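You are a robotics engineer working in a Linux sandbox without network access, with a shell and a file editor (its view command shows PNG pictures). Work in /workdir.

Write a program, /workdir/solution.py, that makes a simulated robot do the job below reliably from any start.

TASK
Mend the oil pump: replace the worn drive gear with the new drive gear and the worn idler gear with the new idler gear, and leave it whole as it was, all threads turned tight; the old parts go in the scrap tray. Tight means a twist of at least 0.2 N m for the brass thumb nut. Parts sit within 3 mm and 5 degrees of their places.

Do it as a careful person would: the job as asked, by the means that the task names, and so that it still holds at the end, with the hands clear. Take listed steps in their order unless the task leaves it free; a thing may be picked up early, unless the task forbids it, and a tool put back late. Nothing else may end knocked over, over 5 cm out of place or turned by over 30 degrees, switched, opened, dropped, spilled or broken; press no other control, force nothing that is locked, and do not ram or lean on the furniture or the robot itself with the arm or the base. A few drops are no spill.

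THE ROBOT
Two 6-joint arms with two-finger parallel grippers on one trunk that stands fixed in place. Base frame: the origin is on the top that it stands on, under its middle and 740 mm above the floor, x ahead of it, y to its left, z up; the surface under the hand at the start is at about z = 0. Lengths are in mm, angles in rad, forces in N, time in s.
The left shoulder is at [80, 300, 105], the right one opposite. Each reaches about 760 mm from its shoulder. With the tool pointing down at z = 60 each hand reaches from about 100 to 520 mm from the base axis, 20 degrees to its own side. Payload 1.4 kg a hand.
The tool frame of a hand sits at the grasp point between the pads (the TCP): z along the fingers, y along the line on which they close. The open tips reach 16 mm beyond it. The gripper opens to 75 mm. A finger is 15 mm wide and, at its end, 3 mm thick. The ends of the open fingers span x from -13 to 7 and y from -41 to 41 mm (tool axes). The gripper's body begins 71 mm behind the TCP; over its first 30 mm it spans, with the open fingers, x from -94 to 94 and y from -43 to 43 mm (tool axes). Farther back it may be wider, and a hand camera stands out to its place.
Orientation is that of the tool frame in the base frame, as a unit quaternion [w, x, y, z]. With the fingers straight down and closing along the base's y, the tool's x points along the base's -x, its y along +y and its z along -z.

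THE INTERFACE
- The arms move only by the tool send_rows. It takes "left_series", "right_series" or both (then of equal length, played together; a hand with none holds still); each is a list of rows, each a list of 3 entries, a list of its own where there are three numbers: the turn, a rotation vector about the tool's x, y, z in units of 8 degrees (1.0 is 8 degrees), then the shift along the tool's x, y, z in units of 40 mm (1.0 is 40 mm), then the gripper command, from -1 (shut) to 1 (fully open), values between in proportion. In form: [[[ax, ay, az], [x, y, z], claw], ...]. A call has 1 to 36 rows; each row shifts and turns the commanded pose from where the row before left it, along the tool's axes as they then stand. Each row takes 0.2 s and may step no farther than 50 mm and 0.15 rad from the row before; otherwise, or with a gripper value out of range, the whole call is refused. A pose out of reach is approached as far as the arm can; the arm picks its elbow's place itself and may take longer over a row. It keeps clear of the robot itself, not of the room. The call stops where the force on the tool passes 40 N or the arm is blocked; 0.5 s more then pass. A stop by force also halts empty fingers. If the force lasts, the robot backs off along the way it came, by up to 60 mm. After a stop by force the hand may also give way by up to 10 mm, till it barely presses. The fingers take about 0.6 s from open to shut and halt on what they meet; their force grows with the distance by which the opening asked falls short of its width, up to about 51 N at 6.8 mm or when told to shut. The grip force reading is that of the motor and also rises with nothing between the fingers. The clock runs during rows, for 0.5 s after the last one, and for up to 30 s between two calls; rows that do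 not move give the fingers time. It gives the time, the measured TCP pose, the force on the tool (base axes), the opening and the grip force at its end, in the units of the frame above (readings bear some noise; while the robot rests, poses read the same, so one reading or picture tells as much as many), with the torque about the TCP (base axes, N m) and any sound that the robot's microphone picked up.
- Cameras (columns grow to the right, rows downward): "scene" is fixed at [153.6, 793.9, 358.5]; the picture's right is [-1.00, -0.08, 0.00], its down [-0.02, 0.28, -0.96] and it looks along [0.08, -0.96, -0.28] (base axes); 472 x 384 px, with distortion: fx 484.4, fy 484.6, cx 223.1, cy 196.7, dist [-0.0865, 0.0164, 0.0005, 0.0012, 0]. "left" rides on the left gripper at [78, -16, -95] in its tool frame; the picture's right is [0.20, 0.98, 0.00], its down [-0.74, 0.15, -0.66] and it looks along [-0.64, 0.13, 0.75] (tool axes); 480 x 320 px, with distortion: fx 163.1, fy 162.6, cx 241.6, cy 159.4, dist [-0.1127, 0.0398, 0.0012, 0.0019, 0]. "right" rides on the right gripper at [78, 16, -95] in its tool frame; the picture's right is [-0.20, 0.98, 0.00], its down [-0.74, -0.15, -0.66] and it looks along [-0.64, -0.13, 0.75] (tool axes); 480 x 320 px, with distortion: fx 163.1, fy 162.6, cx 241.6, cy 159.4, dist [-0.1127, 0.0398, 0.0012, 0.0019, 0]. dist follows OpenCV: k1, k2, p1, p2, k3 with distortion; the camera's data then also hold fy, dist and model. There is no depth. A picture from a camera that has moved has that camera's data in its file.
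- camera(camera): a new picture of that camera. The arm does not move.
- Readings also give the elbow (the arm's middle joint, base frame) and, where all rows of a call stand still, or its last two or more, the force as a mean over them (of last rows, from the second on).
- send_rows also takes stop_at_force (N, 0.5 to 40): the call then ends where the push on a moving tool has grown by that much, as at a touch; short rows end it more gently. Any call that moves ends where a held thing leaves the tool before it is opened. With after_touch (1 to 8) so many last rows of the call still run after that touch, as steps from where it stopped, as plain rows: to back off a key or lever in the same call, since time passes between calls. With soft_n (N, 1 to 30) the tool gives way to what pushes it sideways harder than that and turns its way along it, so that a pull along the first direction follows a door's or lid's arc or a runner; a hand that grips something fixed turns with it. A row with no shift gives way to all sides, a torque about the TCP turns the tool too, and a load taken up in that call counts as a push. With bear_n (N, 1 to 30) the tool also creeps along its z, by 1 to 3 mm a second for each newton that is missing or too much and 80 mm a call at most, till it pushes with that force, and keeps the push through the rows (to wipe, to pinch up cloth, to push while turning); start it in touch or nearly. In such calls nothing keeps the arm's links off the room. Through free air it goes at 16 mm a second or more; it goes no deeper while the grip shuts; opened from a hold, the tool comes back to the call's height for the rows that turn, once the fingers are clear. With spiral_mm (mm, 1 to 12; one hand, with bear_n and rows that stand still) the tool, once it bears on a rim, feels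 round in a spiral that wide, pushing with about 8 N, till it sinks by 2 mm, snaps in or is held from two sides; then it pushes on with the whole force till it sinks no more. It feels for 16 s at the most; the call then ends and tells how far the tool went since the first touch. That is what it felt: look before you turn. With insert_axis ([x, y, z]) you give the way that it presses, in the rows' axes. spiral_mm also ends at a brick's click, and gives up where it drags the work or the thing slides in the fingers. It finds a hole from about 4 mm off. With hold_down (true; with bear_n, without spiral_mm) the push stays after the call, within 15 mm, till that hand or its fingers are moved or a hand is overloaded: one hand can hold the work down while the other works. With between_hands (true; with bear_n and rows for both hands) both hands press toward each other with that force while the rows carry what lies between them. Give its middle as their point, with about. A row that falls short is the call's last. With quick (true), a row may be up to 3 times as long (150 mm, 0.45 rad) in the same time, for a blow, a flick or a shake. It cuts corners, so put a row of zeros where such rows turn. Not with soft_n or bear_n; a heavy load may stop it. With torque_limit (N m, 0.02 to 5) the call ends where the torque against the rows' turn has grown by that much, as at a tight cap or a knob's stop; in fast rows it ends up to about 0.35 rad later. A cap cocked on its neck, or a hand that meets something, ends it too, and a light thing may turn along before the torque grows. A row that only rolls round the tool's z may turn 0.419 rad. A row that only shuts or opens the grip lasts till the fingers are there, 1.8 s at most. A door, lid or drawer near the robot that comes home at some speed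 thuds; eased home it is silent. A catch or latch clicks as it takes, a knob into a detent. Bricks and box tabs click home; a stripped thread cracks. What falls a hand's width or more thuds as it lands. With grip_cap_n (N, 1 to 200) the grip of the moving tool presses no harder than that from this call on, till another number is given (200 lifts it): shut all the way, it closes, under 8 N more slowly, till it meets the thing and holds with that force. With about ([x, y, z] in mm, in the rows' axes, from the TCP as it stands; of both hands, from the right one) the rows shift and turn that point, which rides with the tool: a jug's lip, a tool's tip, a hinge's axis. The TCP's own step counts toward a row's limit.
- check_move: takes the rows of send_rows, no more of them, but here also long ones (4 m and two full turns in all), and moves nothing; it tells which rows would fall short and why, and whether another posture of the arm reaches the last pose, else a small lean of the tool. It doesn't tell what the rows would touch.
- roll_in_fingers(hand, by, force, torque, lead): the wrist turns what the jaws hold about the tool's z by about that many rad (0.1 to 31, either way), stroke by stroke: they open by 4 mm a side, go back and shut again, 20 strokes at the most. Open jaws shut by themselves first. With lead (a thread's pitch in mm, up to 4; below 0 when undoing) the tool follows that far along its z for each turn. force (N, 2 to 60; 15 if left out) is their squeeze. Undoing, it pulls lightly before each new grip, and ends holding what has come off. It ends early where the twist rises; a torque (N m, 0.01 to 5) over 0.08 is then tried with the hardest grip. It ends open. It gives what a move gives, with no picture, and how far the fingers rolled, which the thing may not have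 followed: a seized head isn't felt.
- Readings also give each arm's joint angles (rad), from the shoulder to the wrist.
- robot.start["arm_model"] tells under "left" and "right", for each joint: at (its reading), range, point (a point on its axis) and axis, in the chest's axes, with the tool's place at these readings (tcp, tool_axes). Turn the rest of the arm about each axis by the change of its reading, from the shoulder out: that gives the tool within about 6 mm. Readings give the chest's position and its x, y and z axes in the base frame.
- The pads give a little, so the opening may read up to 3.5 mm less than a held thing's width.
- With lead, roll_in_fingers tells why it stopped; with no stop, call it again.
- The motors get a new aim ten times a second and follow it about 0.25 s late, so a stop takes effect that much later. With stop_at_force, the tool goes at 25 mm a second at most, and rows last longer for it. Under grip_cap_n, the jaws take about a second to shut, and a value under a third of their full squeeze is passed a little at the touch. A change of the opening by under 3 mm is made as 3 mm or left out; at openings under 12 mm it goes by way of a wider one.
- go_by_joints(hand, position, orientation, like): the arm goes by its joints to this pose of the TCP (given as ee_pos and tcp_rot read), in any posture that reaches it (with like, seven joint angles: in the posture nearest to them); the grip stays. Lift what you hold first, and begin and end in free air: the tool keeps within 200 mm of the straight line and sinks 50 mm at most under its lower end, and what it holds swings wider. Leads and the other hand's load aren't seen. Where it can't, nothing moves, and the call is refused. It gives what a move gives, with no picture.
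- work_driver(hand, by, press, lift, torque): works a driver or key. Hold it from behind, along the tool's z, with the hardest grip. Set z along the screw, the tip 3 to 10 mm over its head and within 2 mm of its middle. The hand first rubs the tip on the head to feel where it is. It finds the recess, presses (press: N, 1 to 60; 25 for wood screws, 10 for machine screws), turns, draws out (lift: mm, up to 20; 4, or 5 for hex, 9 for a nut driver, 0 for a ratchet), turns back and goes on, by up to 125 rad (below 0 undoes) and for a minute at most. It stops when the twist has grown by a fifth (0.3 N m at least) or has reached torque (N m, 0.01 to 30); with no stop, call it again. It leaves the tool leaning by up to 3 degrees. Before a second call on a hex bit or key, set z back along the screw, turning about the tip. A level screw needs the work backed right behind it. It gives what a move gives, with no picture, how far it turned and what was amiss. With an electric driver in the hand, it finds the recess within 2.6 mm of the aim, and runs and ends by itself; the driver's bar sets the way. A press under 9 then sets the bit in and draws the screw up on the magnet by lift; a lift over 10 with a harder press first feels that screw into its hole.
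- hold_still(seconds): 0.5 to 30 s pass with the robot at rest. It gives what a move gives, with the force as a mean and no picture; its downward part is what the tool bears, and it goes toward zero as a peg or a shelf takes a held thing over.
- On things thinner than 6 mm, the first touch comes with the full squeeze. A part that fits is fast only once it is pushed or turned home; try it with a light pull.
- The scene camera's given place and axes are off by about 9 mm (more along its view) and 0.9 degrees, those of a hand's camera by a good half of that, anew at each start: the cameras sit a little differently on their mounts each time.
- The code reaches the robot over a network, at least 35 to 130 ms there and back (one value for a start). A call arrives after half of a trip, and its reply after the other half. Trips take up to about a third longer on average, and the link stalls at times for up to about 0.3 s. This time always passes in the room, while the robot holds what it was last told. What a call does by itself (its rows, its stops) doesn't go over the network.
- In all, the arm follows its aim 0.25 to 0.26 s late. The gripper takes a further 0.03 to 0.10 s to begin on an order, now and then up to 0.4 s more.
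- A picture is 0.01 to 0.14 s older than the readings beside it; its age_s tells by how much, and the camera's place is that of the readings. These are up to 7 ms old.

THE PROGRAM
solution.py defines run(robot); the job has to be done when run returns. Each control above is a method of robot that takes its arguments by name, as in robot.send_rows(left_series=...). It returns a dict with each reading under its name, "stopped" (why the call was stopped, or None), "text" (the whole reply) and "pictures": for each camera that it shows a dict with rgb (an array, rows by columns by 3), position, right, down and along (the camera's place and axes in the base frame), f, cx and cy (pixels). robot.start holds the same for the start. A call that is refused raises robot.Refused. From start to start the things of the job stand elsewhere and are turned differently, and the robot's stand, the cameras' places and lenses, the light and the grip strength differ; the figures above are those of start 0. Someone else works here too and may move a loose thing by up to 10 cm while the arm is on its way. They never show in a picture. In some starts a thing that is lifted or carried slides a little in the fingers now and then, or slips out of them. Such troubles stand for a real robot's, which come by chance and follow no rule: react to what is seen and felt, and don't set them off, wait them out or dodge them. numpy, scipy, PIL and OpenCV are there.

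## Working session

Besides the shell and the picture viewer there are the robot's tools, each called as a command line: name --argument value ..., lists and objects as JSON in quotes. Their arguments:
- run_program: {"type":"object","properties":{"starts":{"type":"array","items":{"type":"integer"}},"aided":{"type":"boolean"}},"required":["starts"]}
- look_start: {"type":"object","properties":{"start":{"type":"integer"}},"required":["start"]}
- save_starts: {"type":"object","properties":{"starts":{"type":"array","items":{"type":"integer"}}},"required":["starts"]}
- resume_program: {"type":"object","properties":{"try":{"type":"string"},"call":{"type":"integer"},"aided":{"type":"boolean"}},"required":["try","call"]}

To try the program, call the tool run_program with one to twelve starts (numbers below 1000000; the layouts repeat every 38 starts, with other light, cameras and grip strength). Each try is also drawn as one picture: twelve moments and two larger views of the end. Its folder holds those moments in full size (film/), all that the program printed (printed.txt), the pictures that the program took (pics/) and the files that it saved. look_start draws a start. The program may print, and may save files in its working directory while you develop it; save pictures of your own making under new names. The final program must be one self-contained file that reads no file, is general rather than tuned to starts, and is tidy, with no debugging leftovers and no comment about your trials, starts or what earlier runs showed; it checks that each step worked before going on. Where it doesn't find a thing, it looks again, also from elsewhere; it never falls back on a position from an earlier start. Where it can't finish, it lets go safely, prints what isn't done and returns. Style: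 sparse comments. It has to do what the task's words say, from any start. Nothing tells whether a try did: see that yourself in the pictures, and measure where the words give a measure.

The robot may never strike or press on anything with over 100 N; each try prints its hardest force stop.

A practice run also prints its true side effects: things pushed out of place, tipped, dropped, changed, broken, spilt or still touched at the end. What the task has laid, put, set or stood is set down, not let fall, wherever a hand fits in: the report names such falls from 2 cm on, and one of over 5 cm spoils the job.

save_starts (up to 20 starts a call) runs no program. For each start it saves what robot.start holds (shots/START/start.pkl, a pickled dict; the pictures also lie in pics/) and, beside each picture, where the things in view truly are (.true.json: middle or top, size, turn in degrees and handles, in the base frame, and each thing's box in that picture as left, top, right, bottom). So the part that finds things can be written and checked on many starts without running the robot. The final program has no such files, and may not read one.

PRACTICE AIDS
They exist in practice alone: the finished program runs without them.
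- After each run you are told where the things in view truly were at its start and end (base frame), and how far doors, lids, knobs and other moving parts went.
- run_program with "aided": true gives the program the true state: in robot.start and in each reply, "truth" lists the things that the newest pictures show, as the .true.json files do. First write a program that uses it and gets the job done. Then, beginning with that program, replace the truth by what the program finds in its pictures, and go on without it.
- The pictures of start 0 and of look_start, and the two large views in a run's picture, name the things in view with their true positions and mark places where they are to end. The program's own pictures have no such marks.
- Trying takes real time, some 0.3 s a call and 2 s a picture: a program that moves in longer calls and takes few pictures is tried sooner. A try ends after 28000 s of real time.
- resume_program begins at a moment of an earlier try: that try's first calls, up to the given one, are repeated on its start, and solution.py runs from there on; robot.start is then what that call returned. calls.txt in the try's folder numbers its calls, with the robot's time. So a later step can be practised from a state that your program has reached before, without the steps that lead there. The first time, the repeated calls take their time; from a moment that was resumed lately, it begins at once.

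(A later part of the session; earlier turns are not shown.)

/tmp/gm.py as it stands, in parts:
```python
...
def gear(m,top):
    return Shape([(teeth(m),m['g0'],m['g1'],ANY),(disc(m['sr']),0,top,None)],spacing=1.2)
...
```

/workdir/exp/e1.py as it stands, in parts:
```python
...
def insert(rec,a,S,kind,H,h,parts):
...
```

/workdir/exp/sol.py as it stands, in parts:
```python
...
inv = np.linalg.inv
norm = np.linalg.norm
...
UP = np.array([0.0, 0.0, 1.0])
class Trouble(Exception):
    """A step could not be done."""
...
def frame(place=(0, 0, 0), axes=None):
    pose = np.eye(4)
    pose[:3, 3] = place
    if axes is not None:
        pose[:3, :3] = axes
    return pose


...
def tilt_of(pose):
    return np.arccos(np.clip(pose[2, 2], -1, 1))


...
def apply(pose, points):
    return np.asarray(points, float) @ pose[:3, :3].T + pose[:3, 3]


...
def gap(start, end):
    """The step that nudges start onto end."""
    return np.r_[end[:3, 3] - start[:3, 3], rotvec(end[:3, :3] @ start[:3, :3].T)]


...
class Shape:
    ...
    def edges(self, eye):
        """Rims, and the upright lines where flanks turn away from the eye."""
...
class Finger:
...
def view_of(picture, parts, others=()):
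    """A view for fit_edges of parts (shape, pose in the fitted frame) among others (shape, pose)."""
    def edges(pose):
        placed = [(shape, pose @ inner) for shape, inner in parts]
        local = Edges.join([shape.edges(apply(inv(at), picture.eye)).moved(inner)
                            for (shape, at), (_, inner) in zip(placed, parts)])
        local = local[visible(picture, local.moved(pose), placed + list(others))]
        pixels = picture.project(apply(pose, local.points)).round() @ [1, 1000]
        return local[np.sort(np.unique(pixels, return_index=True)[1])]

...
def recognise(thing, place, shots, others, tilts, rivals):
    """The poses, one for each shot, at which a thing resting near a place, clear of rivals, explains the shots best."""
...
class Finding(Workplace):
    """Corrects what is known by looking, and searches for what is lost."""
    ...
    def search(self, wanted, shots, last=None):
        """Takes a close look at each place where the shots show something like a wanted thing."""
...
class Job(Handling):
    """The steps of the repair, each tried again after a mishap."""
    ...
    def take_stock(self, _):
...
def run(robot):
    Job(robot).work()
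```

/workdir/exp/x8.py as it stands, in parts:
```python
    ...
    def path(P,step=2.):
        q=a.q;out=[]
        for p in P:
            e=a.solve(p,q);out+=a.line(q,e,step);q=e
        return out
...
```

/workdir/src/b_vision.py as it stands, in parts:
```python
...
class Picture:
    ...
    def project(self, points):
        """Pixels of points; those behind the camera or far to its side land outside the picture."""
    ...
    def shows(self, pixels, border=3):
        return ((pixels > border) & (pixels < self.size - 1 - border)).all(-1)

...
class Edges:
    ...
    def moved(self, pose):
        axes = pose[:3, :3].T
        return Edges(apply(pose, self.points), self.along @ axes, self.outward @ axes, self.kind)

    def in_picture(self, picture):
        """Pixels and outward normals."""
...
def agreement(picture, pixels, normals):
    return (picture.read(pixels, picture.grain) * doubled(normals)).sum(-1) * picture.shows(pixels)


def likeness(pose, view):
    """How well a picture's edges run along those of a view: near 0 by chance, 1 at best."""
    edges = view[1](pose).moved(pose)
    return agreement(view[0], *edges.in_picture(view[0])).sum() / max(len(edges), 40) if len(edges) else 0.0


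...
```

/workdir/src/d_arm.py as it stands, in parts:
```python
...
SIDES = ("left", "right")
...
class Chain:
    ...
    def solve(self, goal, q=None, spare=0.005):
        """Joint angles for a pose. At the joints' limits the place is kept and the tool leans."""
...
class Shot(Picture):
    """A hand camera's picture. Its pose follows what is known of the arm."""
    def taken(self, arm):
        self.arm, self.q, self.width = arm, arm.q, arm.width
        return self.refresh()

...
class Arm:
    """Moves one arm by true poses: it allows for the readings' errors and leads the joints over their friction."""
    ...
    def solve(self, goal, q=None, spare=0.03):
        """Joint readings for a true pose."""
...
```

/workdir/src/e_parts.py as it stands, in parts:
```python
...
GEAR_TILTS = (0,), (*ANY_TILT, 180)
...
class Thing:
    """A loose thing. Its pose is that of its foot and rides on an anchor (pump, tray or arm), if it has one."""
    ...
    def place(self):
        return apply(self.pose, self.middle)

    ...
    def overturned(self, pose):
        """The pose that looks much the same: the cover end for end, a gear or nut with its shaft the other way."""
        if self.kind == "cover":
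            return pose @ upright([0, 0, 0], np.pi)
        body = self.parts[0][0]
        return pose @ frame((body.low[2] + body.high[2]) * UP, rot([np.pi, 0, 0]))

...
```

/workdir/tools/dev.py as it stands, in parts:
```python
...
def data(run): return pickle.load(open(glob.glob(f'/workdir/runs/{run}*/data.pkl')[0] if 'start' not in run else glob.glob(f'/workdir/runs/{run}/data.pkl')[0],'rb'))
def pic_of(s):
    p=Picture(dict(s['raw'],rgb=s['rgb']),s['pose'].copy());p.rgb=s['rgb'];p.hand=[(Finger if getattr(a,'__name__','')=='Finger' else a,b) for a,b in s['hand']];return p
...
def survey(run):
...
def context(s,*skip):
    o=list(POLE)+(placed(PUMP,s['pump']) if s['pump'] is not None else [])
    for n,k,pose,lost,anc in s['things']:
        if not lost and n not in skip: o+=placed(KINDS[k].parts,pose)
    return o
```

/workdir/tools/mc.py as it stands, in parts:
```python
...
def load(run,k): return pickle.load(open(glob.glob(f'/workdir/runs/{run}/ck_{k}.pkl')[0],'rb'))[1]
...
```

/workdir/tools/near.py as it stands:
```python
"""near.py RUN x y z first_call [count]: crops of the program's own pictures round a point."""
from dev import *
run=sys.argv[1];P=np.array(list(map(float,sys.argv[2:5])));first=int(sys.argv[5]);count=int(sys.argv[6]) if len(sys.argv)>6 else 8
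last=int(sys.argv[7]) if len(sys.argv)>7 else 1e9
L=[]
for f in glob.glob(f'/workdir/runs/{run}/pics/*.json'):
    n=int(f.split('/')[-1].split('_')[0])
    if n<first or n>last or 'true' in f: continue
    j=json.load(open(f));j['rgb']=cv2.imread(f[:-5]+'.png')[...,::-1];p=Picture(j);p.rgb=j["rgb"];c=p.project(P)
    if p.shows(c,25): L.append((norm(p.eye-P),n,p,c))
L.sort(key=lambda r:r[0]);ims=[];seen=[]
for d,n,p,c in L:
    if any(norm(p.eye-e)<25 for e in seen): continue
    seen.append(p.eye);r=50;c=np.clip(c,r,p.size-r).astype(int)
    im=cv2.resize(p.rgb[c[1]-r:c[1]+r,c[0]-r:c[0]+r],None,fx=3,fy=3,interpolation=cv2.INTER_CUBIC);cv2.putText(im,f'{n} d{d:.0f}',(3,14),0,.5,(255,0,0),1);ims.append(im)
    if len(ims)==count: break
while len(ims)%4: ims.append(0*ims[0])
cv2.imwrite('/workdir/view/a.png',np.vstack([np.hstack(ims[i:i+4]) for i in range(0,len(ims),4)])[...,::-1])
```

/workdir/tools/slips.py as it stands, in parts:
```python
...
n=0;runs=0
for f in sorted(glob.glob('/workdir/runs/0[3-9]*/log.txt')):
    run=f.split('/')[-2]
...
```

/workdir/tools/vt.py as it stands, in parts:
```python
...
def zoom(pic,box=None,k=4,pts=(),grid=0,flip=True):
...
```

```bash
cd /workdir && cat > tools/replay.py <<'EOF'
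"""Offline replay of an unaided try: ideal moves, the recorded picture nearest to each look."""
from dev import *
import dev
class Fake:
    Refused=RuntimeError
    def __init__(s,run):
        s.start=pickle.load(open(f"/workdir/shots/{run.split('start')[1]}/start.pkl",'rb'));s.pics=[];s.cursor=0;s.lo,s.hi=0,1e9
        for f in sorted(glob.glob(f'/workdir/runs/{run}/pics/*.json'),key=lambda f:int(f.split('/')[-1].split('_')[0])):
            n,side=f.split('/')[-1][:-5].split('_')[:2]
            if int(n) and side in SIDES:
                j=json.load(open(f));j['rgb']=cv2.imread(f[:-5]+'.png')[...,::-1]
                u,_,v=np.linalg.svd(np.array([j['right'],j['down'],j['along']]).T);s.pics.append((int(n),side,j,frame(j['position'],u@v)))
def send(a,steps,spare=2,**k):
    for x in steps:
        if np.isscalar(x): a.opening=a.width=x
        else: a.q=a.goal
    a.reply=dict(a.reply,stopped=None);return True
def shot_of(a,i):
    n,side,j,pose=a.robot.pics[i];shot=Shot(j);shot.rgb=j['rgb'];shot.n=n
    want=shot.pose@inv(a.given_mount);a.q=a.chain.solve(want,a.q if norm(gap(a.chain.pose(a.q),want)[3:])<.6 else None,-0.1);return shot.taken(a)
def look(a):
    r=a.robot;want=a.chain.pose(a.q)@a.given_mount
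    d=[norm(gap(want,p)*[1,1,1,150,150,150])+(abs(i-r.cursor)>0)*6+min(abs(i-r.cursor),20)*.2+1e6*(side!=a.side or not r.lo<=n<=r.hi) for i,(n,side,j,p) in enumerate(r.pics)]
    i=int(np.argmin(d));r.cursor=i+1;shot=shot_of(a,i);shot.off=d[i];return shot
Arm.send,Arm.look,Arm.relax=send,look,lambda a:None
def crop_of(p,P,r=45,k=3,edges=None):
    c=np.clip(p.project(P),r,p.size-r).astype(int);box=(c[0]-r,c[1]-r,c[0]+r,c[1]+r);pts=[]
    if edges is not None and len(edges):
        px,n=edges.in_picture(p);a=agreement(p,px,n);pts=[(px[a>.3],(0,255,0)),(px[a<=.3],(255,0,0))]
    return zoom(dict(rgb=(255*(p.rgb/255.)**.7).astype(np.uint8)),box,k,pts)
def save(rows,name='a'):
    w=max(len(r) for r in rows);cv2.imwrite(f'/workdir/view/{name}.png',np.vstack([np.hstack(r+[0*r[0]]*(w-len(r))) for r in rows])[...,::-1])
CASES=[]
o_judge,o_id=dev.judge,Finding.identify
def judge(thing,poses,shots,others):
    r=o_judge(thing,poses,shots,others);CASES.append((thing,poses,shots,others,r))
    print('   judge',thing.name,[s.n for s in shots],'off',[round(s.off) for s in shots],f'spare {r[0]:.2f}','like',np.round([likeness(p,view_of(s,thing.parts,others)) for p,s in zip(poses,shots)],2),
          apply(r[2],thing.middle).round(0),'tilt',round(np.degrees(tilt_of(r[2]))),r[3].ravel());return r
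dev.judge=judge
def identify(j,wanted,place):
    print(' identify',place);return o_id(j,wanted,place)
Finding.identify=identify
EOF
cat > /tmp/r1.py <<'EOF'
import sys;sys.path.insert(0,'/workdir/tools')
from replay import *
j=Job(Fake(sys.argv[1]))
def stop(*a): raise Trouble('end')
j.find=stop
try: j.take_stock(None)
except Trouble as t: print(t)
print(j.survey.pose[:3,3],[(t.name,t.lost,t.place) for t in j.new])
pickle.dump((j,CASES),open(f'/tmp/{sys.argv[1]}.pkl','wb'))
EOF
(python3 /tmp/r1.py 048_start1015 > /tmp/o1.txt 2>&1 &) ; python3 /tmp/r1.py 048_start1018 2>&1 | cut -c1-190 | tail -40; sleep 20; echo; cut -c1-190 /tmp/o1.txt | tail -40
```

```text
 identify [312. 256.   0.]
   judge new drive gear [65, 69, 73] off [3, 3, 2] spare 0.24 like [0.47 0.41 0.47] [309. 248.  22.] tilt 1 [ 0.35 -0.17 -0.13 -0.15]
   judge new idler gear [65, 69, 73] off [3, 3, 2] spare 0.10 like [0.43 0.36 0.45] [309. 248.  22.] tilt 1 [ 0.35 -0.17 -0.13 -0.15]
 identify [224. 224.   0.]
 identify [272. 144.   0.]
   judge new idler gear [90, 94, 97] off [2, 3, 3] spare -0.47 like [ 0.04  0.18 -0.04] [286. 140.  26.] tilt 4 [-0.86 -0.54 -0.26 -0.4 ]
   judge new idler gear [90, 94, 97] off [2, 3, 3] spare -0.55 like [0.26 0.28 0.14] [295. 143.  24.] tilt 55 [-0.31 -0.93 -0.2  -0.31]
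 identify [  -4. -560.    0.]
   judge new idler gear [102, 105, 109] off [4, 4, 2] spare -0.15 like [0.09 0.01 0.07] [   9. -540.   18.] tilt 1 [-0.6  -0.36 -0.03 -0.15]
   judge new idler gear [102, 105, 109] off [4, 4, 2] spare -0.37 like [0.1  0.3  0.17] [  11. -531.   17.] tilt 106 [-0.09 -0.74 -0.33 -0.19]
 identify [  12. -460.    0.]
   judge new idler gear [113, 290, 553] off [11, 15, 141] spare -0.15 like [ 0.08  0.09 -0.01] [  18. -461.   20.] tilt 4 [-0.67 -0.49 -0.31 -0.37]
   judge new idler gear [113, 290, 553] off [11, 15, 141] spare -0.26 like [0.24 0.25 0.32] [  15. -464.   18.] tilt 90 [-0.03 -0.58 -0.26 -0.36]
 identify [   0. -512.    0.]
   judge new idler gear [125, 129, 133] off [13, 5, 4] spare -0.22 like [ 0.02  0.06 -0.01] [  -6. -528.   26.] tilt 2 [-0.7  -0.4  -0.35 -0.32]
   judge new idler gear [125, 129, 133] off [13, 5, 4] spare -0.24 like [0.34 0.04 0.19] [   6. -538.   28.] tilt 60 [-0.58 -0.71 -0.35 -0.4 ]
 identify [  76. -600.    0.]
end
[269.6  -98.23   0.  ] [('new drive gear', False, array([308.89, 247.87,  21.5 ])), ('new idler gear', True, array([ 0.,  0., 22.]))]

 identify [ 96. 128.   0.]
   judge new drive gear [64, 68, 72] off [5, 4, 3] spare 0.04 like [0.33 0.43 0.28] [ 87. 123.  23.] tilt 1 [-0.42 -0.05 -0.06 -0.1 ]
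   judge new idler gear [64, 68, 72] off [5, 4, 3] spare 0.17 like [0.38 0.49 0.31] [ 87. 123.  23.] tilt 1 [-0.42 -0.05 -0.06 -0.1 ]
 identify [304. -48.   0.]
   judge new drive gear [76, 80, 84] off [3, 3, 4] spare -0.31 like [ 0.1  -0.    0.09] [294. -60.  24.] tilt 3 [-0.35 -0.19 -0.2  -0.1 ]
   judge new drive gear [76, 80, 84] off [3, 3, 4] spare -0.05 like [0.35 0.28 0.41] [303. -37.  18.] tilt 93 [ 0.13 -0.73 -0.3  -0.31]
 identify [236. 280.   0.]
   judge new drive gear [89, 94, 98] off [1, 5, 3] spare -0.44 like [ 0.05 -0.02  0.17] [246. 279.  17.] tilt 1 [-0.46 -0.18 -0.15 -0.15]
   judge new drive gear [89, 94, 98] off [1, 5, 3] spare -0.49 like [0.26 0.08 0.18] [246. 302.  23.] tilt 31 [-0.05 -0.05 -0.18 -0.21]
 identify [  92. -600.    0.]
 identify [ 492. -600.    0.]
   judge new drive gear [113, 117, 120] off [3, 3, 3] spare -0.28 like [-0.04  0.02  0.1 ] [ 511. -596.   28.] tilt 1 [-0.29 -0.56 -0.17 -0.29]
   judge new drive gear [113, 117, 120] off [3, 3, 3] spare -0.26 like [0.1  0.15 0.25] [ 512. -623.   31.] tilt 46 [-0.25 -0.63 -0.3  -0.32]
 identify [ 408. -336.    0.]
   judge new drive gear [134, 137, 140] off [8, 3, 1] spare -0.26 like [ 0.    0.09 -0.03] [ 466. -329.   21.] tilt 2 [-0.48 -0.45 -0.41 -0.48]
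   judge new drive gear [134, 137, 140] off [8, 3, 1] spare -0.62 like [0.21 0.22 0.04] [ 435. -297.   18.] tilt 77 [-0.04 -0.7  -0.2  -0.33]
 identify [ 448. -316.    0.]
   judge new drive gear [186, 189, 192] off [15, 8, 7] spare -0.46 like [-0.04  0.03  0.08] [ 441. -310.   20.] tilt 176 [-0.36 -0.71 -0.38 -0.52]
   judge new drive gear [186, 189, 192] off [15, 8, 7] spare -0.59 like [0.08 0.32 0.04] [ 440. -290.   19.] tilt 76 [ 0.18 -0.76 -0.04 -0.19]
end
[229.1   47.98   0.  ] [('new drive gear', True, array([ 0.,  0., 22.])), ('new idler gear', False, array([ 87.37, 123.46,  22.77]))]
```

```bash
cd /workdir && cat > /tmp/r2.py <<'EOF'
import sys;sys.path.insert(0,'/workdir/tools')
from replay import *
import replay
j=Job(Fake(sys.argv[1]));P=np.array(list(map(float,sys.argv[2:4])))
of=j.find
def find(*w):
    j.robot.lo=100
    return of(*w)
j.find=find
oi=Finding.identify
def identify(j,wanted,place):
    if norm(place[:2]-P)>45: print(' skip',place);return []
    return oi(j,wanted,place)
Finding.identify=identify
try: j.take_stock(None)
except Trouble as t: print(t)
print(j.survey.pose[:3,3],[(t.name,t.lost,t.place) for t in j.new])
del j.find
pickle.dump((j,CASES),open(f'/tmp/{sys.argv[1]}.pkl','wb'))
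EOF
(python3 /tmp/r2.py 048_start1015 296 -35 > /tmp/o1.txt 2>&1 &) ; python3 /tmp/r2.py 048_start1018 261 279 > /tmp/o2.txt 2>&1; sleep 10; for f in /tmp/o2.txt /tmp/o1.txt; do grep -v skip $f | cut -c1-190 | tail -24; grep skip $f | sed -E 's/ +/ /g;s/skip//;s/ 0\.\]/]/' | tr -d '\n'; echo; done
```

```text
 identify [256. 280.   0.]
   judge new drive gear [180, 184, 187] off [2, 2, 2] spare -0.23 like [0.03 0.14 0.06] [247. 282.  18.] tilt 2 [-0.3  -0.32 -0.17 -0.21]
   judge new idler gear [180, 184, 187] off [2, 2, 2] spare -0.13 like [0.04 0.15 0.05] [247. 282.  18.] tilt 2 [-0.3  -0.32 -0.17 -0.21]
   judge new drive gear [180, 184, 187] off [2, 2, 2] spare -0.25 like [0.36 0.22 0.27] [261. 283.  13.] tilt 90 [-0.28 -0.6   0.03 -0.36]
   judge new idler gear [180, 184, 187] off [2, 2, 2] spare -0.08 like [0.4  0.28 0.32] [261. 283.  13.] tilt 90 [-0.28 -0.6   0.03 -0.36]
 identify [272. 292.   0.]
   judge new drive gear [424, 428, 431] off [18, 3, 6] spare -0.12 like [0.09 0.16 0.02] [258. 276.  18.] tilt 2 [-0.27 -0.46 -0.28 -0.29]
   judge new idler gear [424, 428, 431] off [18, 3, 6] spare -0.14 like [0.06 0.13 0.03] [258. 276.  18.] tilt 2 [-0.27 -0.46 -0.28 -0.29]
   judge new drive gear [424, 428, 431] off [18, 3, 6] spare -0.25 like [0.3  0.28 0.26] [264. 279.  15.] tilt 91 [-0.27 -0.47  0.08 -0.26]
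   judge new idler gear [424, 428, 431] off [18, 3, 6] spare -0.04 like [0.39 0.3  0.33] [264. 279.  15.] tilt 91 [-0.27 -0.47  0.08 -0.26]
 identify [252. 300.   0.]
   judge new drive gear [424, 428, 431] off [25, 16, 16] spare -0.12 like [0.09 0.17 0.03] [258. 276.  18.] tilt 2 [-0.27 -0.45 -0.28 -0.28]
   judge new idler gear [424, 428, 431] off [25, 16, 16] spare -0.14 like [0.06 0.14 0.04] [258. 276.  18.] tilt 2 [-0.27 -0.45 -0.28 -0.28]
   judge new drive gear [424, 428, 431] off [25, 16, 16] spare -0.25 like [0.3  0.27 0.26] [264. 279.  15.] tilt 91 [-0.27 -0.49  0.09 -0.27]
   judge new idler gear [424, 428, 431] off [25, 16, 16] spare -0.03 like [0.39 0.3  0.34] [264. 279.  15.] tilt 91 [-0.27 -0.49  0.09 -0.27]
 identify [292. 252.   0.]
   judge new drive gear [180, 184, 187] off [62, 34, 46] spare 0.24 like [0.37 0.46 0.51] [310. 249.  20.] tilt 1 [ 0.33 -0.22 -0.06 -0.1 ]
   judge new idler gear [180, 184, 187] off [62, 34, 46] spare 0.08 like [0.28 0.46 0.44] [310. 249.  20.] tilt 1 [ 0.33 -0.22 -0.06 -0.1 ]
cannot find the new idler gear
[269.6  -98.23   0.  ] [('new drive gear', False, array([309.83, 249.21,  20.32])), ('new idler gear', True, array([ 0.,  0., 22.]))]
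  [312. 256.]  [224. 224.]  [272. 144.]  [ -4. -560.]  [ 12. -460.]  [ 0. -512.]  [ 76. -600.]  [ 32. -452.]  [ 16. -560.]  [ 4. -484.]  [308. 236.]  [ 92. -564.]  [ 392. -164.]  [ -28. -524.]  [396. -76.]  [312. -72. 8.]  [ 392. -144.]  [400. 12.]  [ 304. -188. 8.]  [ 8. -540.]  [ 0. 244.]  [ 28. -472.]  [ 0. -248.]  [396. -56.]  [400. 52.]  [ 12. -580.]  [ 36. -536.]  [380. 560.]  [ 300. -256. 4.]  [ 36. -492.]  [404. 112.]
 identify [304. -48.   0.]
   judge new drive gear [76, 80, 84] off [10, 3, 4] spare -0.31 like [ 0.1  -0.    0.09] [294. -60.  24.] tilt 3 [-0.35 -0.19 -0.2  -0.1 ]
   judge new idler gear [76, 80, 84] off [10, 3, 4] spare -0.31 like [0.07 0.01 0.11] [294. -60.  24.] tilt 3 [-0.35 -0.19 -0.2  -0.1 ]
   judge new drive gear [76, 80, 84] off [10, 3, 4] spare -0.05 like [0.35 0.28 0.41] [303. -37.  18.] tilt 93 [ 0.13 -0.73 -0.3  -0.31]
   judge new idler gear [76, 80, 84] off [10, 3, 4] spare -0.23 like [0.26 0.28 0.35] [303. -37.  18.] tilt 93 [ 0.13 -0.73 -0.3  -0.31]
 identify [304. -24.   0.]
   judge new drive gear [175, 179, 182] off [2, 3, 2] spare -0.18 like [0.14 0.04 0.05] [312. -51.  13.] tilt 2 [-0.21 -0.19 -0.16 -0.23]
   judge new idler gear [175, 179, 182] off [2, 3, 2] spare -0.14 like [0.11 0.06 0.05] [312. -51.  13.] tilt 2 [-0.21 -0.19 -0.16 -0.23]
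   judge new drive gear [175, 179, 182] off [2, 3, 2] spare -0.11 like [0.33 0.34 0.29] [304. -38.  17.] tilt 89 [-0.06 -0.54 -0.24 -0.26]
   judge new idler gear [175, 179, 182] off [2, 3, 2] spare -0.23 like [0.3  0.34 0.24] [304. -38.  17.] tilt 89 [-0.06 -0.54 -0.24 -0.26]
cannot find the new drive gear or the new idler gear
[229.37  47.28   0.  ] [('new drive gear', True, array([ 0.,  0., 22.])), ('new idler gear', True, array([ 0.,  0., 22.]))]
  [ 96. 128.]  [236. 280.]  [ 92. -600.]  [ 492. -600.]  [ 408. -336.]  [ 448. -316.]  [ 92. 108.]  [ 356. -360.]  [ 16. 464.]  [ 68. 428.]  [120. 368.]  [ 428. -324.]  [ -28. -532.]  [ -4. 528.]  [112. 116.]  [ -8. 468.]  [ 8. -492.]  [ 48. 428.]  [116. 340.]  [ 204. -600.]  [ 304. -320.]  [ -8. 264.]  [280. 332.]  [116. 248.]  [ 0. 448.]  [ 164. -600.]  [ 8. -600.]  [ 48. -532.]  [ 44. 600.]  [388. 124.]  [ 32. 448.]  [260. 324.]  [236. 260.]
```

```bash
cd /workdir && cat > /tmp/r3.py <<'EOF'
import sys;sys.path.insert(0,'/workdir/tools')
from replay import *
rows=[]
for run,name,ns in (('048_start1015','new drive gear',(76,175)),('048_start1018','new idler gear',(180,424))):
    j,C=pickle.load(open(f'/tmp/{run}.pkl','rb'))
    for n in ns:
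        th,poses,shots,others,r=next(c for c in C if c[0].name==name and c[2][0].n==n and abs(c[1][0][2,2])<.5)
        if abs(r[2][:3,2]@poses[0][:3,2]-1)>1: poses=[th.overturned(p) for p in poses]
        row=[]
        for p,s in zip(poses,shots):
            row.append(crop_of(s,apply(p,[0,0,30]),35,4,view_of(s,th.parts,others)[1](p).moved(p)))
        rows.append(row)
save([rows[0]+rows[1][:2],rows[2]+rows[3][:2]])
EOF
python3 /tmp/r3.py
```

```text
(no output)
```

View /workdir/view/a.png

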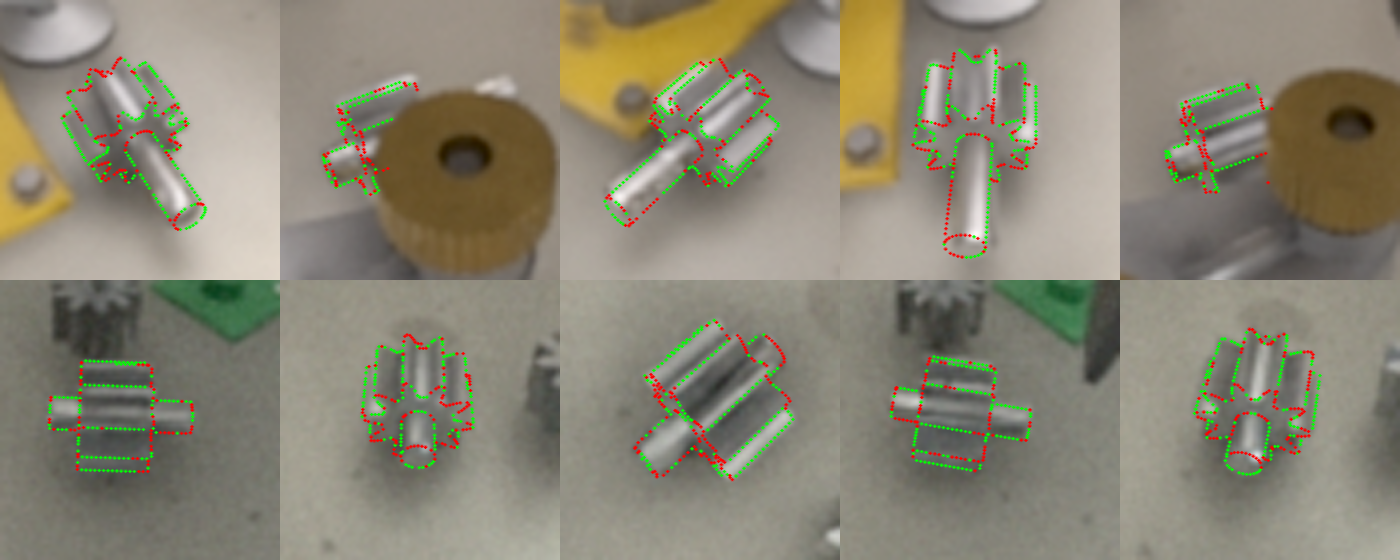

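```bash
cd /workdir && nproc && grep -c "judge.*gear.*\] 12 " runs/0[34]*/log.txt | grep -v ":0" | tr '\n' ' ' | sed 's/runs\///g;s/\/log.txt//g'; echo; grep -h "judge.*gear.*\] 12 " runs/04[0-6]*/log.txt | head -3 | cut -c1-200; ls /tmp/*.pkl | head -20
```

```text
2
035_start12:1 037_start11:13 037_start13:15 037_start14:4 037_start7:2 038_start18:11 038_start21:13 038_start6:5 038_start9:5 039_start11:23 039_start20:4 040_start18:12 040_start24:4 040_start31:9 040_start9:24 041_start33:1 041_start36:2 042_start34:1 042_start35:1 042_start37:10 042_start58:6 042_start70:11 042_start74:17 044_start70:2 045_start76:5 045_start77:1 045_start85:7 045_start88:4 046_start79:2 046_start80:1 046_start82:2 046_start87:7 046_start89:2 
[354 800]   judge #89 worn drive gear [ 164. -176.    0.] 12 14.4s spare 0.34 [0.49 0.72 0.73] [ 163. -174.   16.] tilt 91 [ 1.09 -0.21  0.4   0.03]
[423 933]   judge #108 worn idler gear [228. -60.  69.] 12 11.6s spare 0.11 [0.38 0.43 0.45] [231. -62.  74.] tilt 82 [-0.18 -0.3   0.37  0.02]
[483 1049]   judge #125 new drive gear [400. 212.   0.] 12 10.6s spare -0.06 [0.26 0.24 0.43] [406. 217.  11.] tilt 91 [ 0.24 -0.77 -0.21 -0.28]
/tmp/048_start1015.pkl
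/tmp/048_start1018.pkl
/tmp/R.pkl
/tmp/T0.pkl
/tmp/fits.pkl
/tmp/fits2.pkl
/tmp/m.pkl
/tmp/mount.pkl
/tmp/nuts.pkl
/tmp/rec.pkl
/tmp/rows.pkl
```

```bash
cd /workdir && cat > tools/gearcases.py <<'EOF'
"""Recomputes the close looks for tilted gears of the recorded runs; saves (thing, poses, shots, others, truth)."""
from dev import *
import re,os
part=int(sys.argv[1]);os.makedirs('/workdir/cases',exist_ok=True)
runs=sorted(glob.glob('/workdir/runs/03[5-9]_*/log.txt')+glob.glob('/workdir/runs/04[0-6]_*/log.txt'))
for f in runs[part::2]:
    run=f.split('/')[-2];rows={}
    for l in open(f):
        m=re.search(r'judge #(\d+) (\w+) (\w+) gear \[([^\]]*)\] 12 ',l)
        if m: rows.setdefault((int(m[1]),m[2]),(m[3],np.array(m[4].split(),float)))
    if not rows: continue
    d=data(run);S=d['shots']
    for (i,state),(kind,place) in rows.items():
        out=f'/workdir/cases/{run}_{i}.pkl'
        if os.path.exists(out): continue
        s=S[i];shots=[pic_of(x) for x in S[i-2:i+1] if pic_of(x).shows(pic_of(x).project(place+15*UP),10)]
        if len(shots)<2: continue
        th=Thing(f'{state} {kind} gear',kind,grey if state=='new' else rusty);others=context(s)
        rivals=[apply(t[2],[0,0,22]) for t in s['things'] if t[0].startswith(state) and not t[3] and t[4]!='Survey']
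        poses=recognise(th,place,shots,others,GEAR_TILTS[1],rivals)
        T={}
        for n,name,k,r in d['log']:
            if s['n']-12<=n<=s['n']+3:
                for t in r.get('truth') or []:
                    if state in t['name'] and 'gear' in t['name'] and 'centre' in t: T[t['name']]=t
        pickle.dump(((th.name,kind,state),poses,[(dict(x['raw'],rgb=x['rgb']),x['pose'],x['hand']) for x in S[i-2:i+1] if pic_of(x).shows(pic_of(x).project(place+15*UP),10)],s['things'],s['pump'],T),open(out,'wb'))
EOF
cd tools && (OMP_NUM_THREADS=1 OPENBLAS_NUM_THREADS=1 nohup python3 gearcases.py 0 > /tmp/g0.txt 2>&1 &) ; (OMP_NUM_THREADS=1 OPENBLAS_NUM_THREADS=1 nohup python3 gearcases.py 1 > /tmp/g1.txt 2>&1 &); sleep 45; ls ../cases; cat /tmp/g0.txt /tmp/g1.txt | tail -5; python3 near.py 048_start1022 194 -338 10 380 4 && cp ../view/a.png ../view/b.png; python3 near.py 048_start1020 291 -156 14 560 8;  python3 -c "
import cv2,numpy as np
cv2.imwrite('../view/c.png',np.vstack([cv2.imread('../view/b.png'),cv2.imread('../view/a.png')]))"
```

```text
035_start12_24.pkl
037_start11_21.pkl
037_start11_27.pkl
037_start11_30.pkl
037_start13_21.pkl
```

View /workdir/runs/048_start1020/film.png

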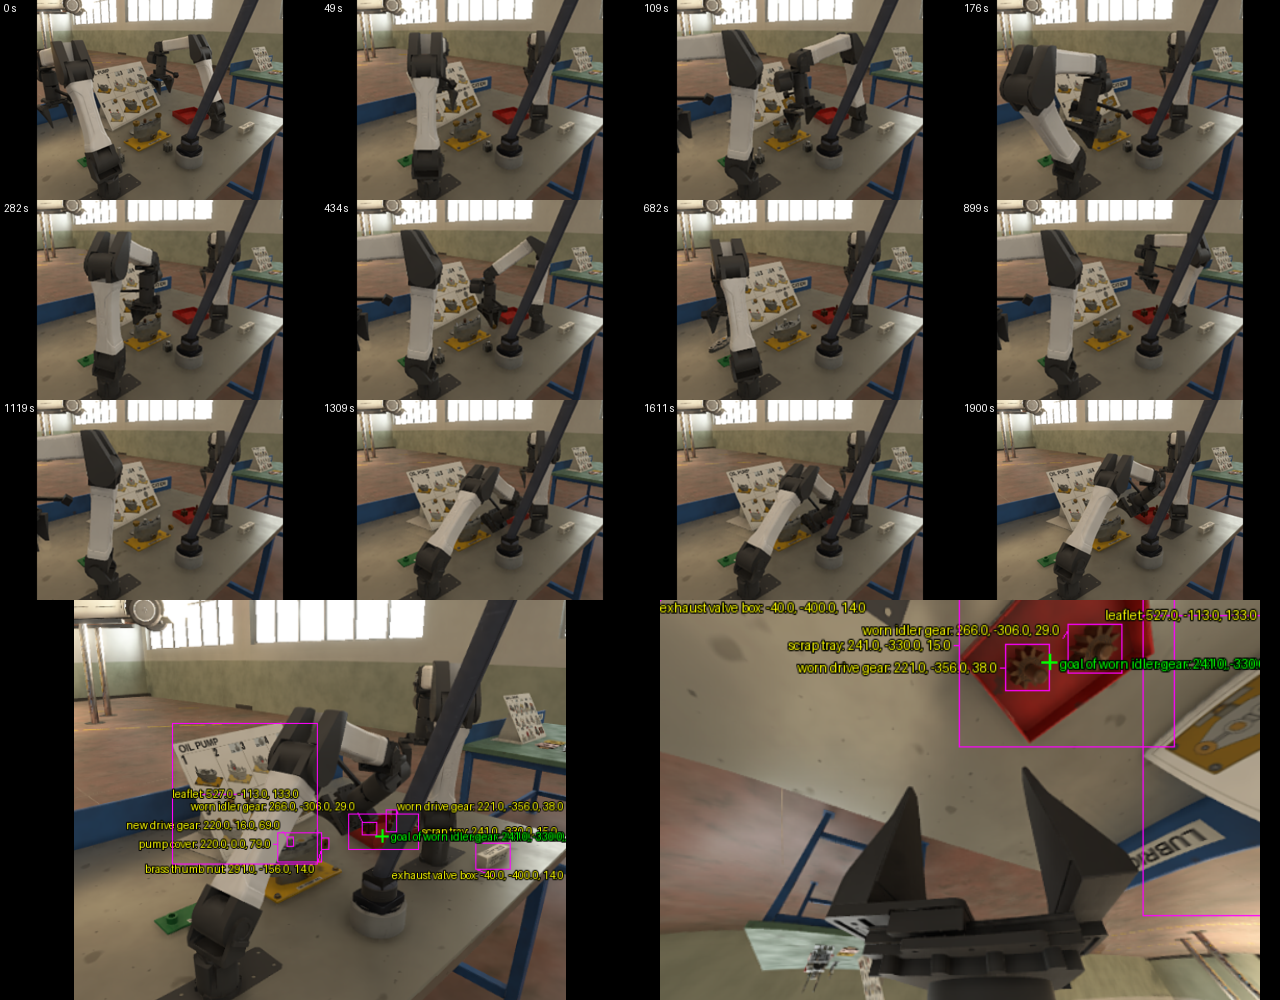

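View /workdir/view/c.png

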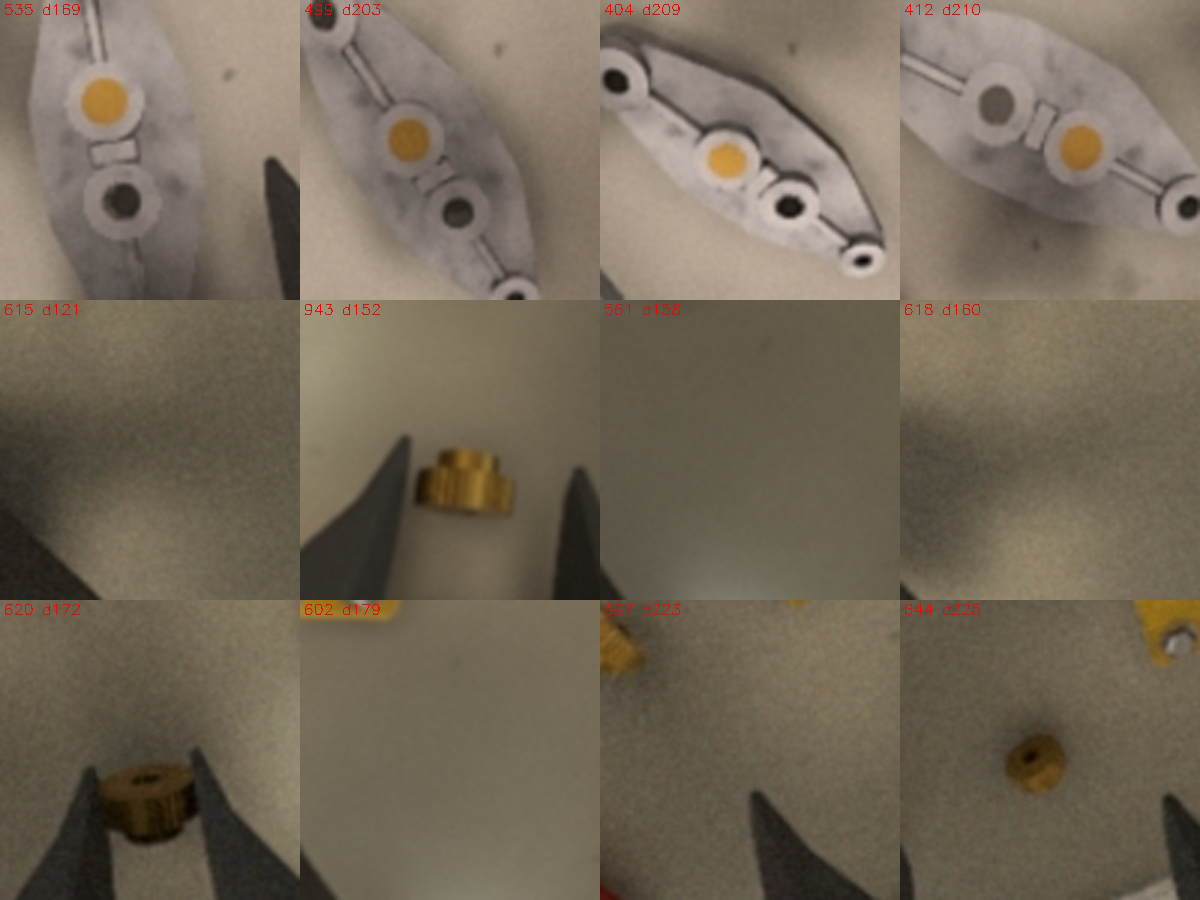

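```bash
cd /workdir && cat > /tmp/r4.py <<'EOF'
import sys;sys.path.insert(0,'/workdir/tools')
from replay import *
j=Job(Fake(sys.argv[1]));lo,hi=int(sys.argv[2]),int(sys.argv[3])
for i,(n,side,_,_) in enumerate(j.robot.pics):
    if lo<=n<=hi:
        a=j.arms[SIDES.index(side)];s=shot_of(a,i);t=a.chain.pose(a.q)
        print(n,side[0],t[:3,3].round(0),'z',t[:3,2].round(2),'y',t[:3,1].round(2),'q',a.q.round(2))
EOF
python3 /tmp/r4.py 048_start1020 690 900 | sed -E 's/ +/ /g' | head -60
```

```text
716 l [ 279. -172. 45.] z [ 0.74 0. -0.67] y [ 0.03 -1. 0.04] q [ 1.43 0.89 1.21 0.89 2.39 -1.73]
767 l [ 278. -174. 48.] z [ 0.76 -0.02 -0.65] y [ 0.02 -1. 0.05] q [ 1.44 0.88 1.24 0.84 2.41 -1.75]
774 l [ 261. -171. 59.] z [ 0.71 0.01 -0.7 ] y [ 0.02 -1. -0. ] q [ 1.46 0.88 1.15 1.02 2.36 -1.7 ]
777 l [ 267. -172. 49.] z [ 0.71 0. -0.7 ] y [ 0.01 -1. 0.01] q [ 1.45 0.88 1.19 0.95 2.36 -1.72]
787 l [ 276. -174. 43.] z [ 0.73 -0.06 -0.68] y [-0.02 -1. 0.07] q [ 1.43 0.84 1.31 0.77 2.36 -1.79]
797 l [ 275. -173. 44.] z [ 0.73 -0.07 -0.68] y [-0.01 -1. 0.09] q [ 1.43 0.83 1.33 0.74 2.36 -1.78]
808 l [ 275. -173. 44.] z [ 0.73 -0.07 -0.68] y [-0.01 -1. 0.09] q [ 1.43 0.82 1.34 0.74 2.37 -1.78]
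813 l [ 259. -167. 62.] z [ 0.71 0. -0.7 ] y [ 0. -1. 0.] q [ 1.47 0.84 1.21 0.98 2.35 -1.72]
816 l [ 268. -170. 46.] z [ 0.71 -0.01 -0.7 ] y [-0.01 -1. 0.01] q [ 1.45 0.86 1.25 0.89 2.36 -1.76]
826 l [ 275. -172. 41.] z [ 0.72 -0.04 -0.69] y [-0.01 -1. 0.04] q [ 1.43 0.85 1.3 0.8 2.36 -1.79]
836 l [ 274. -172. 43.] z [ 0.72 -0.06 -0.69] y [-0.03 -1. 0.07] q [ 1.44 0.82 1.34 0.75 2.36 -1.8 ]
846 l [ 274. -173. 42.] z [ 0.72 -0.06 -0.69] y [-0.03 -1. 0.06] q [ 1.43 0.83 1.34 0.75 2.36 -1.81]
853 l [ 260. -167. 57.] z [ 0.71 0.01 -0.7 ] y [ 0.01 -1. -0. ] q [ 1.46 0.86 1.2 0.99 2.36 -1.71]
856 l [ 269. -168. 44.] z [ 0.72 -0.01 -0.7 ] y [-0. -1. 0.01] q [ 1.44 0.86 1.26 0.89 2.36 -1.75]
866 l [ 277. -171. 43.] z [ 0.73 -0.03 -0.68] y [-0.01 -1. 0.04] q [ 1.43 0.85 1.3 0.8 2.38 -1.78]
876 l [ 276. -170. 44.] z [ 0.74 -0.05 -0.67] y [-0.01 -1. 0.07] q [ 1.43 0.83 1.33 0.76 2.38 -1.78]
886 l [ 275. -170. 44.] z [ 0.74 -0.03 -0.67] y [ 0. -1. 0.04] q [ 1.44 0.85 1.29 0.81 2.39 -1.77]
891 l [ 259. -168. 61.] z [ 0.71 0.01 -0.7 ] y [ 0.01 -1. -0. ] q [ 1.47 0.86 1.19 1. 2.36 -1.71]
895 l [ 269. -170. 51.] z [ 0.71 -0.01 -0.7 ] y [ 0. -1. 0.01] q [ 1.44 0.86 1.23 0.91 2.36 -1.75]
```

```bash
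cd /workdir && cat > /tmp/r5.py <<'EOF'
import sys;sys.path.insert(0,'/workdir/tools')
from replay import *
import io,contextlib
for run in ('048_start1020','048_start1022'):
    j=Job(Fake(run));j.robot.hi=100
    with contextlib.redirect_stdout(io.StringIO()):
        try: j.take_stock(None)
        except Trouble as t: pass
    print(run,j.survey.pose[:3,3],[(t.name,t.lost,t.place.round()) for t in j.new+[j.tray]])
    pickle.dump(j,open(f'/tmp/{run}.pkl','wb'))
EOF
python3 /tmp/r5.py; python3 /tmp/r4.py 048_start1022 395 470 | sed -E 's/ +/ /g' | head -14;  python3 /tmp/r4.py 048_start1020 660 716 | sed -E 's/ +/ /g'; python3 /tmp/r4.py 048_start1020 1090 2000 | sed -E 's/ +/ /g' | tail -2; ls cases | wc -l
```

```text
048_start1020 [218.14   7.06   0.  ] [('new drive gear', False, array([150., 195.,  18.])), ('new idler gear', False, array([91., 15., 23.])), ('scrap tray', False, array([ 253., -325.,    2.]))]
048_start1022 [213.4  -47.96   0.  ] [('new drive gear', False, array([381., 156.,  20.])), ('new idler gear', False, array([228.,  84.,  21.])), ('scrap tray', False, array([ 366., -264.,    2.]))]
395 r [ 230. -378. 155.] z [ 0.05 -0.28 -0.96] y [0.99 0.13 0.01] q [-0.41 -0.37 1.99 1.37 1.81 1.01]
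398 r [ 192. -481. 151.] z [ 0.03 0.06 -1. ] y [ 0.79 -0.62 -0.02] q [-1.15 -0.08 1.81 1.45 1.52 1.08]
401 r [ 267. -387. 154.] z [-0.13 -0.24 -0.96] y [ 0.79 -0.61 0.05] q [-0.38 -0.19 1.86 1.5 1.85 1.86]
404 r [ 212. -328. 113.] z [-0. -0.29 -0.96] y [ 0.99 -0.11 0.03] q [-0.14 -0.5 2.22 1.38 1.86 1.53]
409 r [ 167. -410. 114.] z [ 0.16 0.12 -0.98] y [-0.66 0.75 -0.01] q [-0.73 -0.48 2.21 1.38 1.37 -1.45]
412 r [ 237. -308. 115.] z [-0.02 -0.14 -0.99] y [-0.9 0.44 -0.04] q [ 0.26 -0.24 2.1 1.33 1.7 -0.85]
415 r [ 201. -359. 57.] z [-0.32 0.44 -0.84] y [ 0.87 0.5 -0.07] q [-0.67 0.26 2.06 1.37 1.42 0.36]
422 r [ 200. -367. 152.] z [-0.02 -0.03 -1. ] y [ 0.89 0.45 -0.03] q [-0.56 -0.3 1.97 1.47 1.61 0.55]
425 r [ 206. -316. 155.] z [ 0.02 -0.05 -1. ] y [-0.78 0.62 -0.04] q [ 0.15 -0.38 2.01 1.49 1.62 -0.75]
429 r [ 191. -411. 151.] z [-0.04 0.07 -1. ] y [ 1. 0.07 -0.03] q [-0.87 -0.18 1.9 1.5 1.55 0.63]
432 r [ 189. -372. 151.] z [-0.01 -0.04 -1. ] y [ 1. 0.07 -0.01] q [-0.69 -0.37 2.02 1.48 1.6 0.81]
435 r [ 206. -320. 113.] z [ 0.01 -0.29 -0.96] y [ 1. -0.07 0.03] q [-0.1 -0.53 2.23 1.39 1.86 1.54]
439 r [ 162. -403. 115.] z [ 0.15 0.13 -0.98] y [-0.69 0.73 -0.01] q [-0.72 -0.52 2.22 1.4 1.37 -1.47]
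442 r [ 230. -301. 116.] z [-0.01 -0.14 -0.99] y [-0.91 0.4 -0.04] q [ 0.32 -0.26 2.12 1.34 1.7 -0.83]
665 l [ 280. -171. 44.] z [ 0.74 -0.01 -0.67] y [ 0.02 -1. 0.04] q [ 1.43 0.88 1.24 0.85 2.4 -1.75]
716 l [ 279. -172. 45.] z [ 0.74 0. -0.67] y [ 0.03 -1. 0.04] q [ 1.43 0.89 1.21 0.89 2.39 -1.73]
30
```

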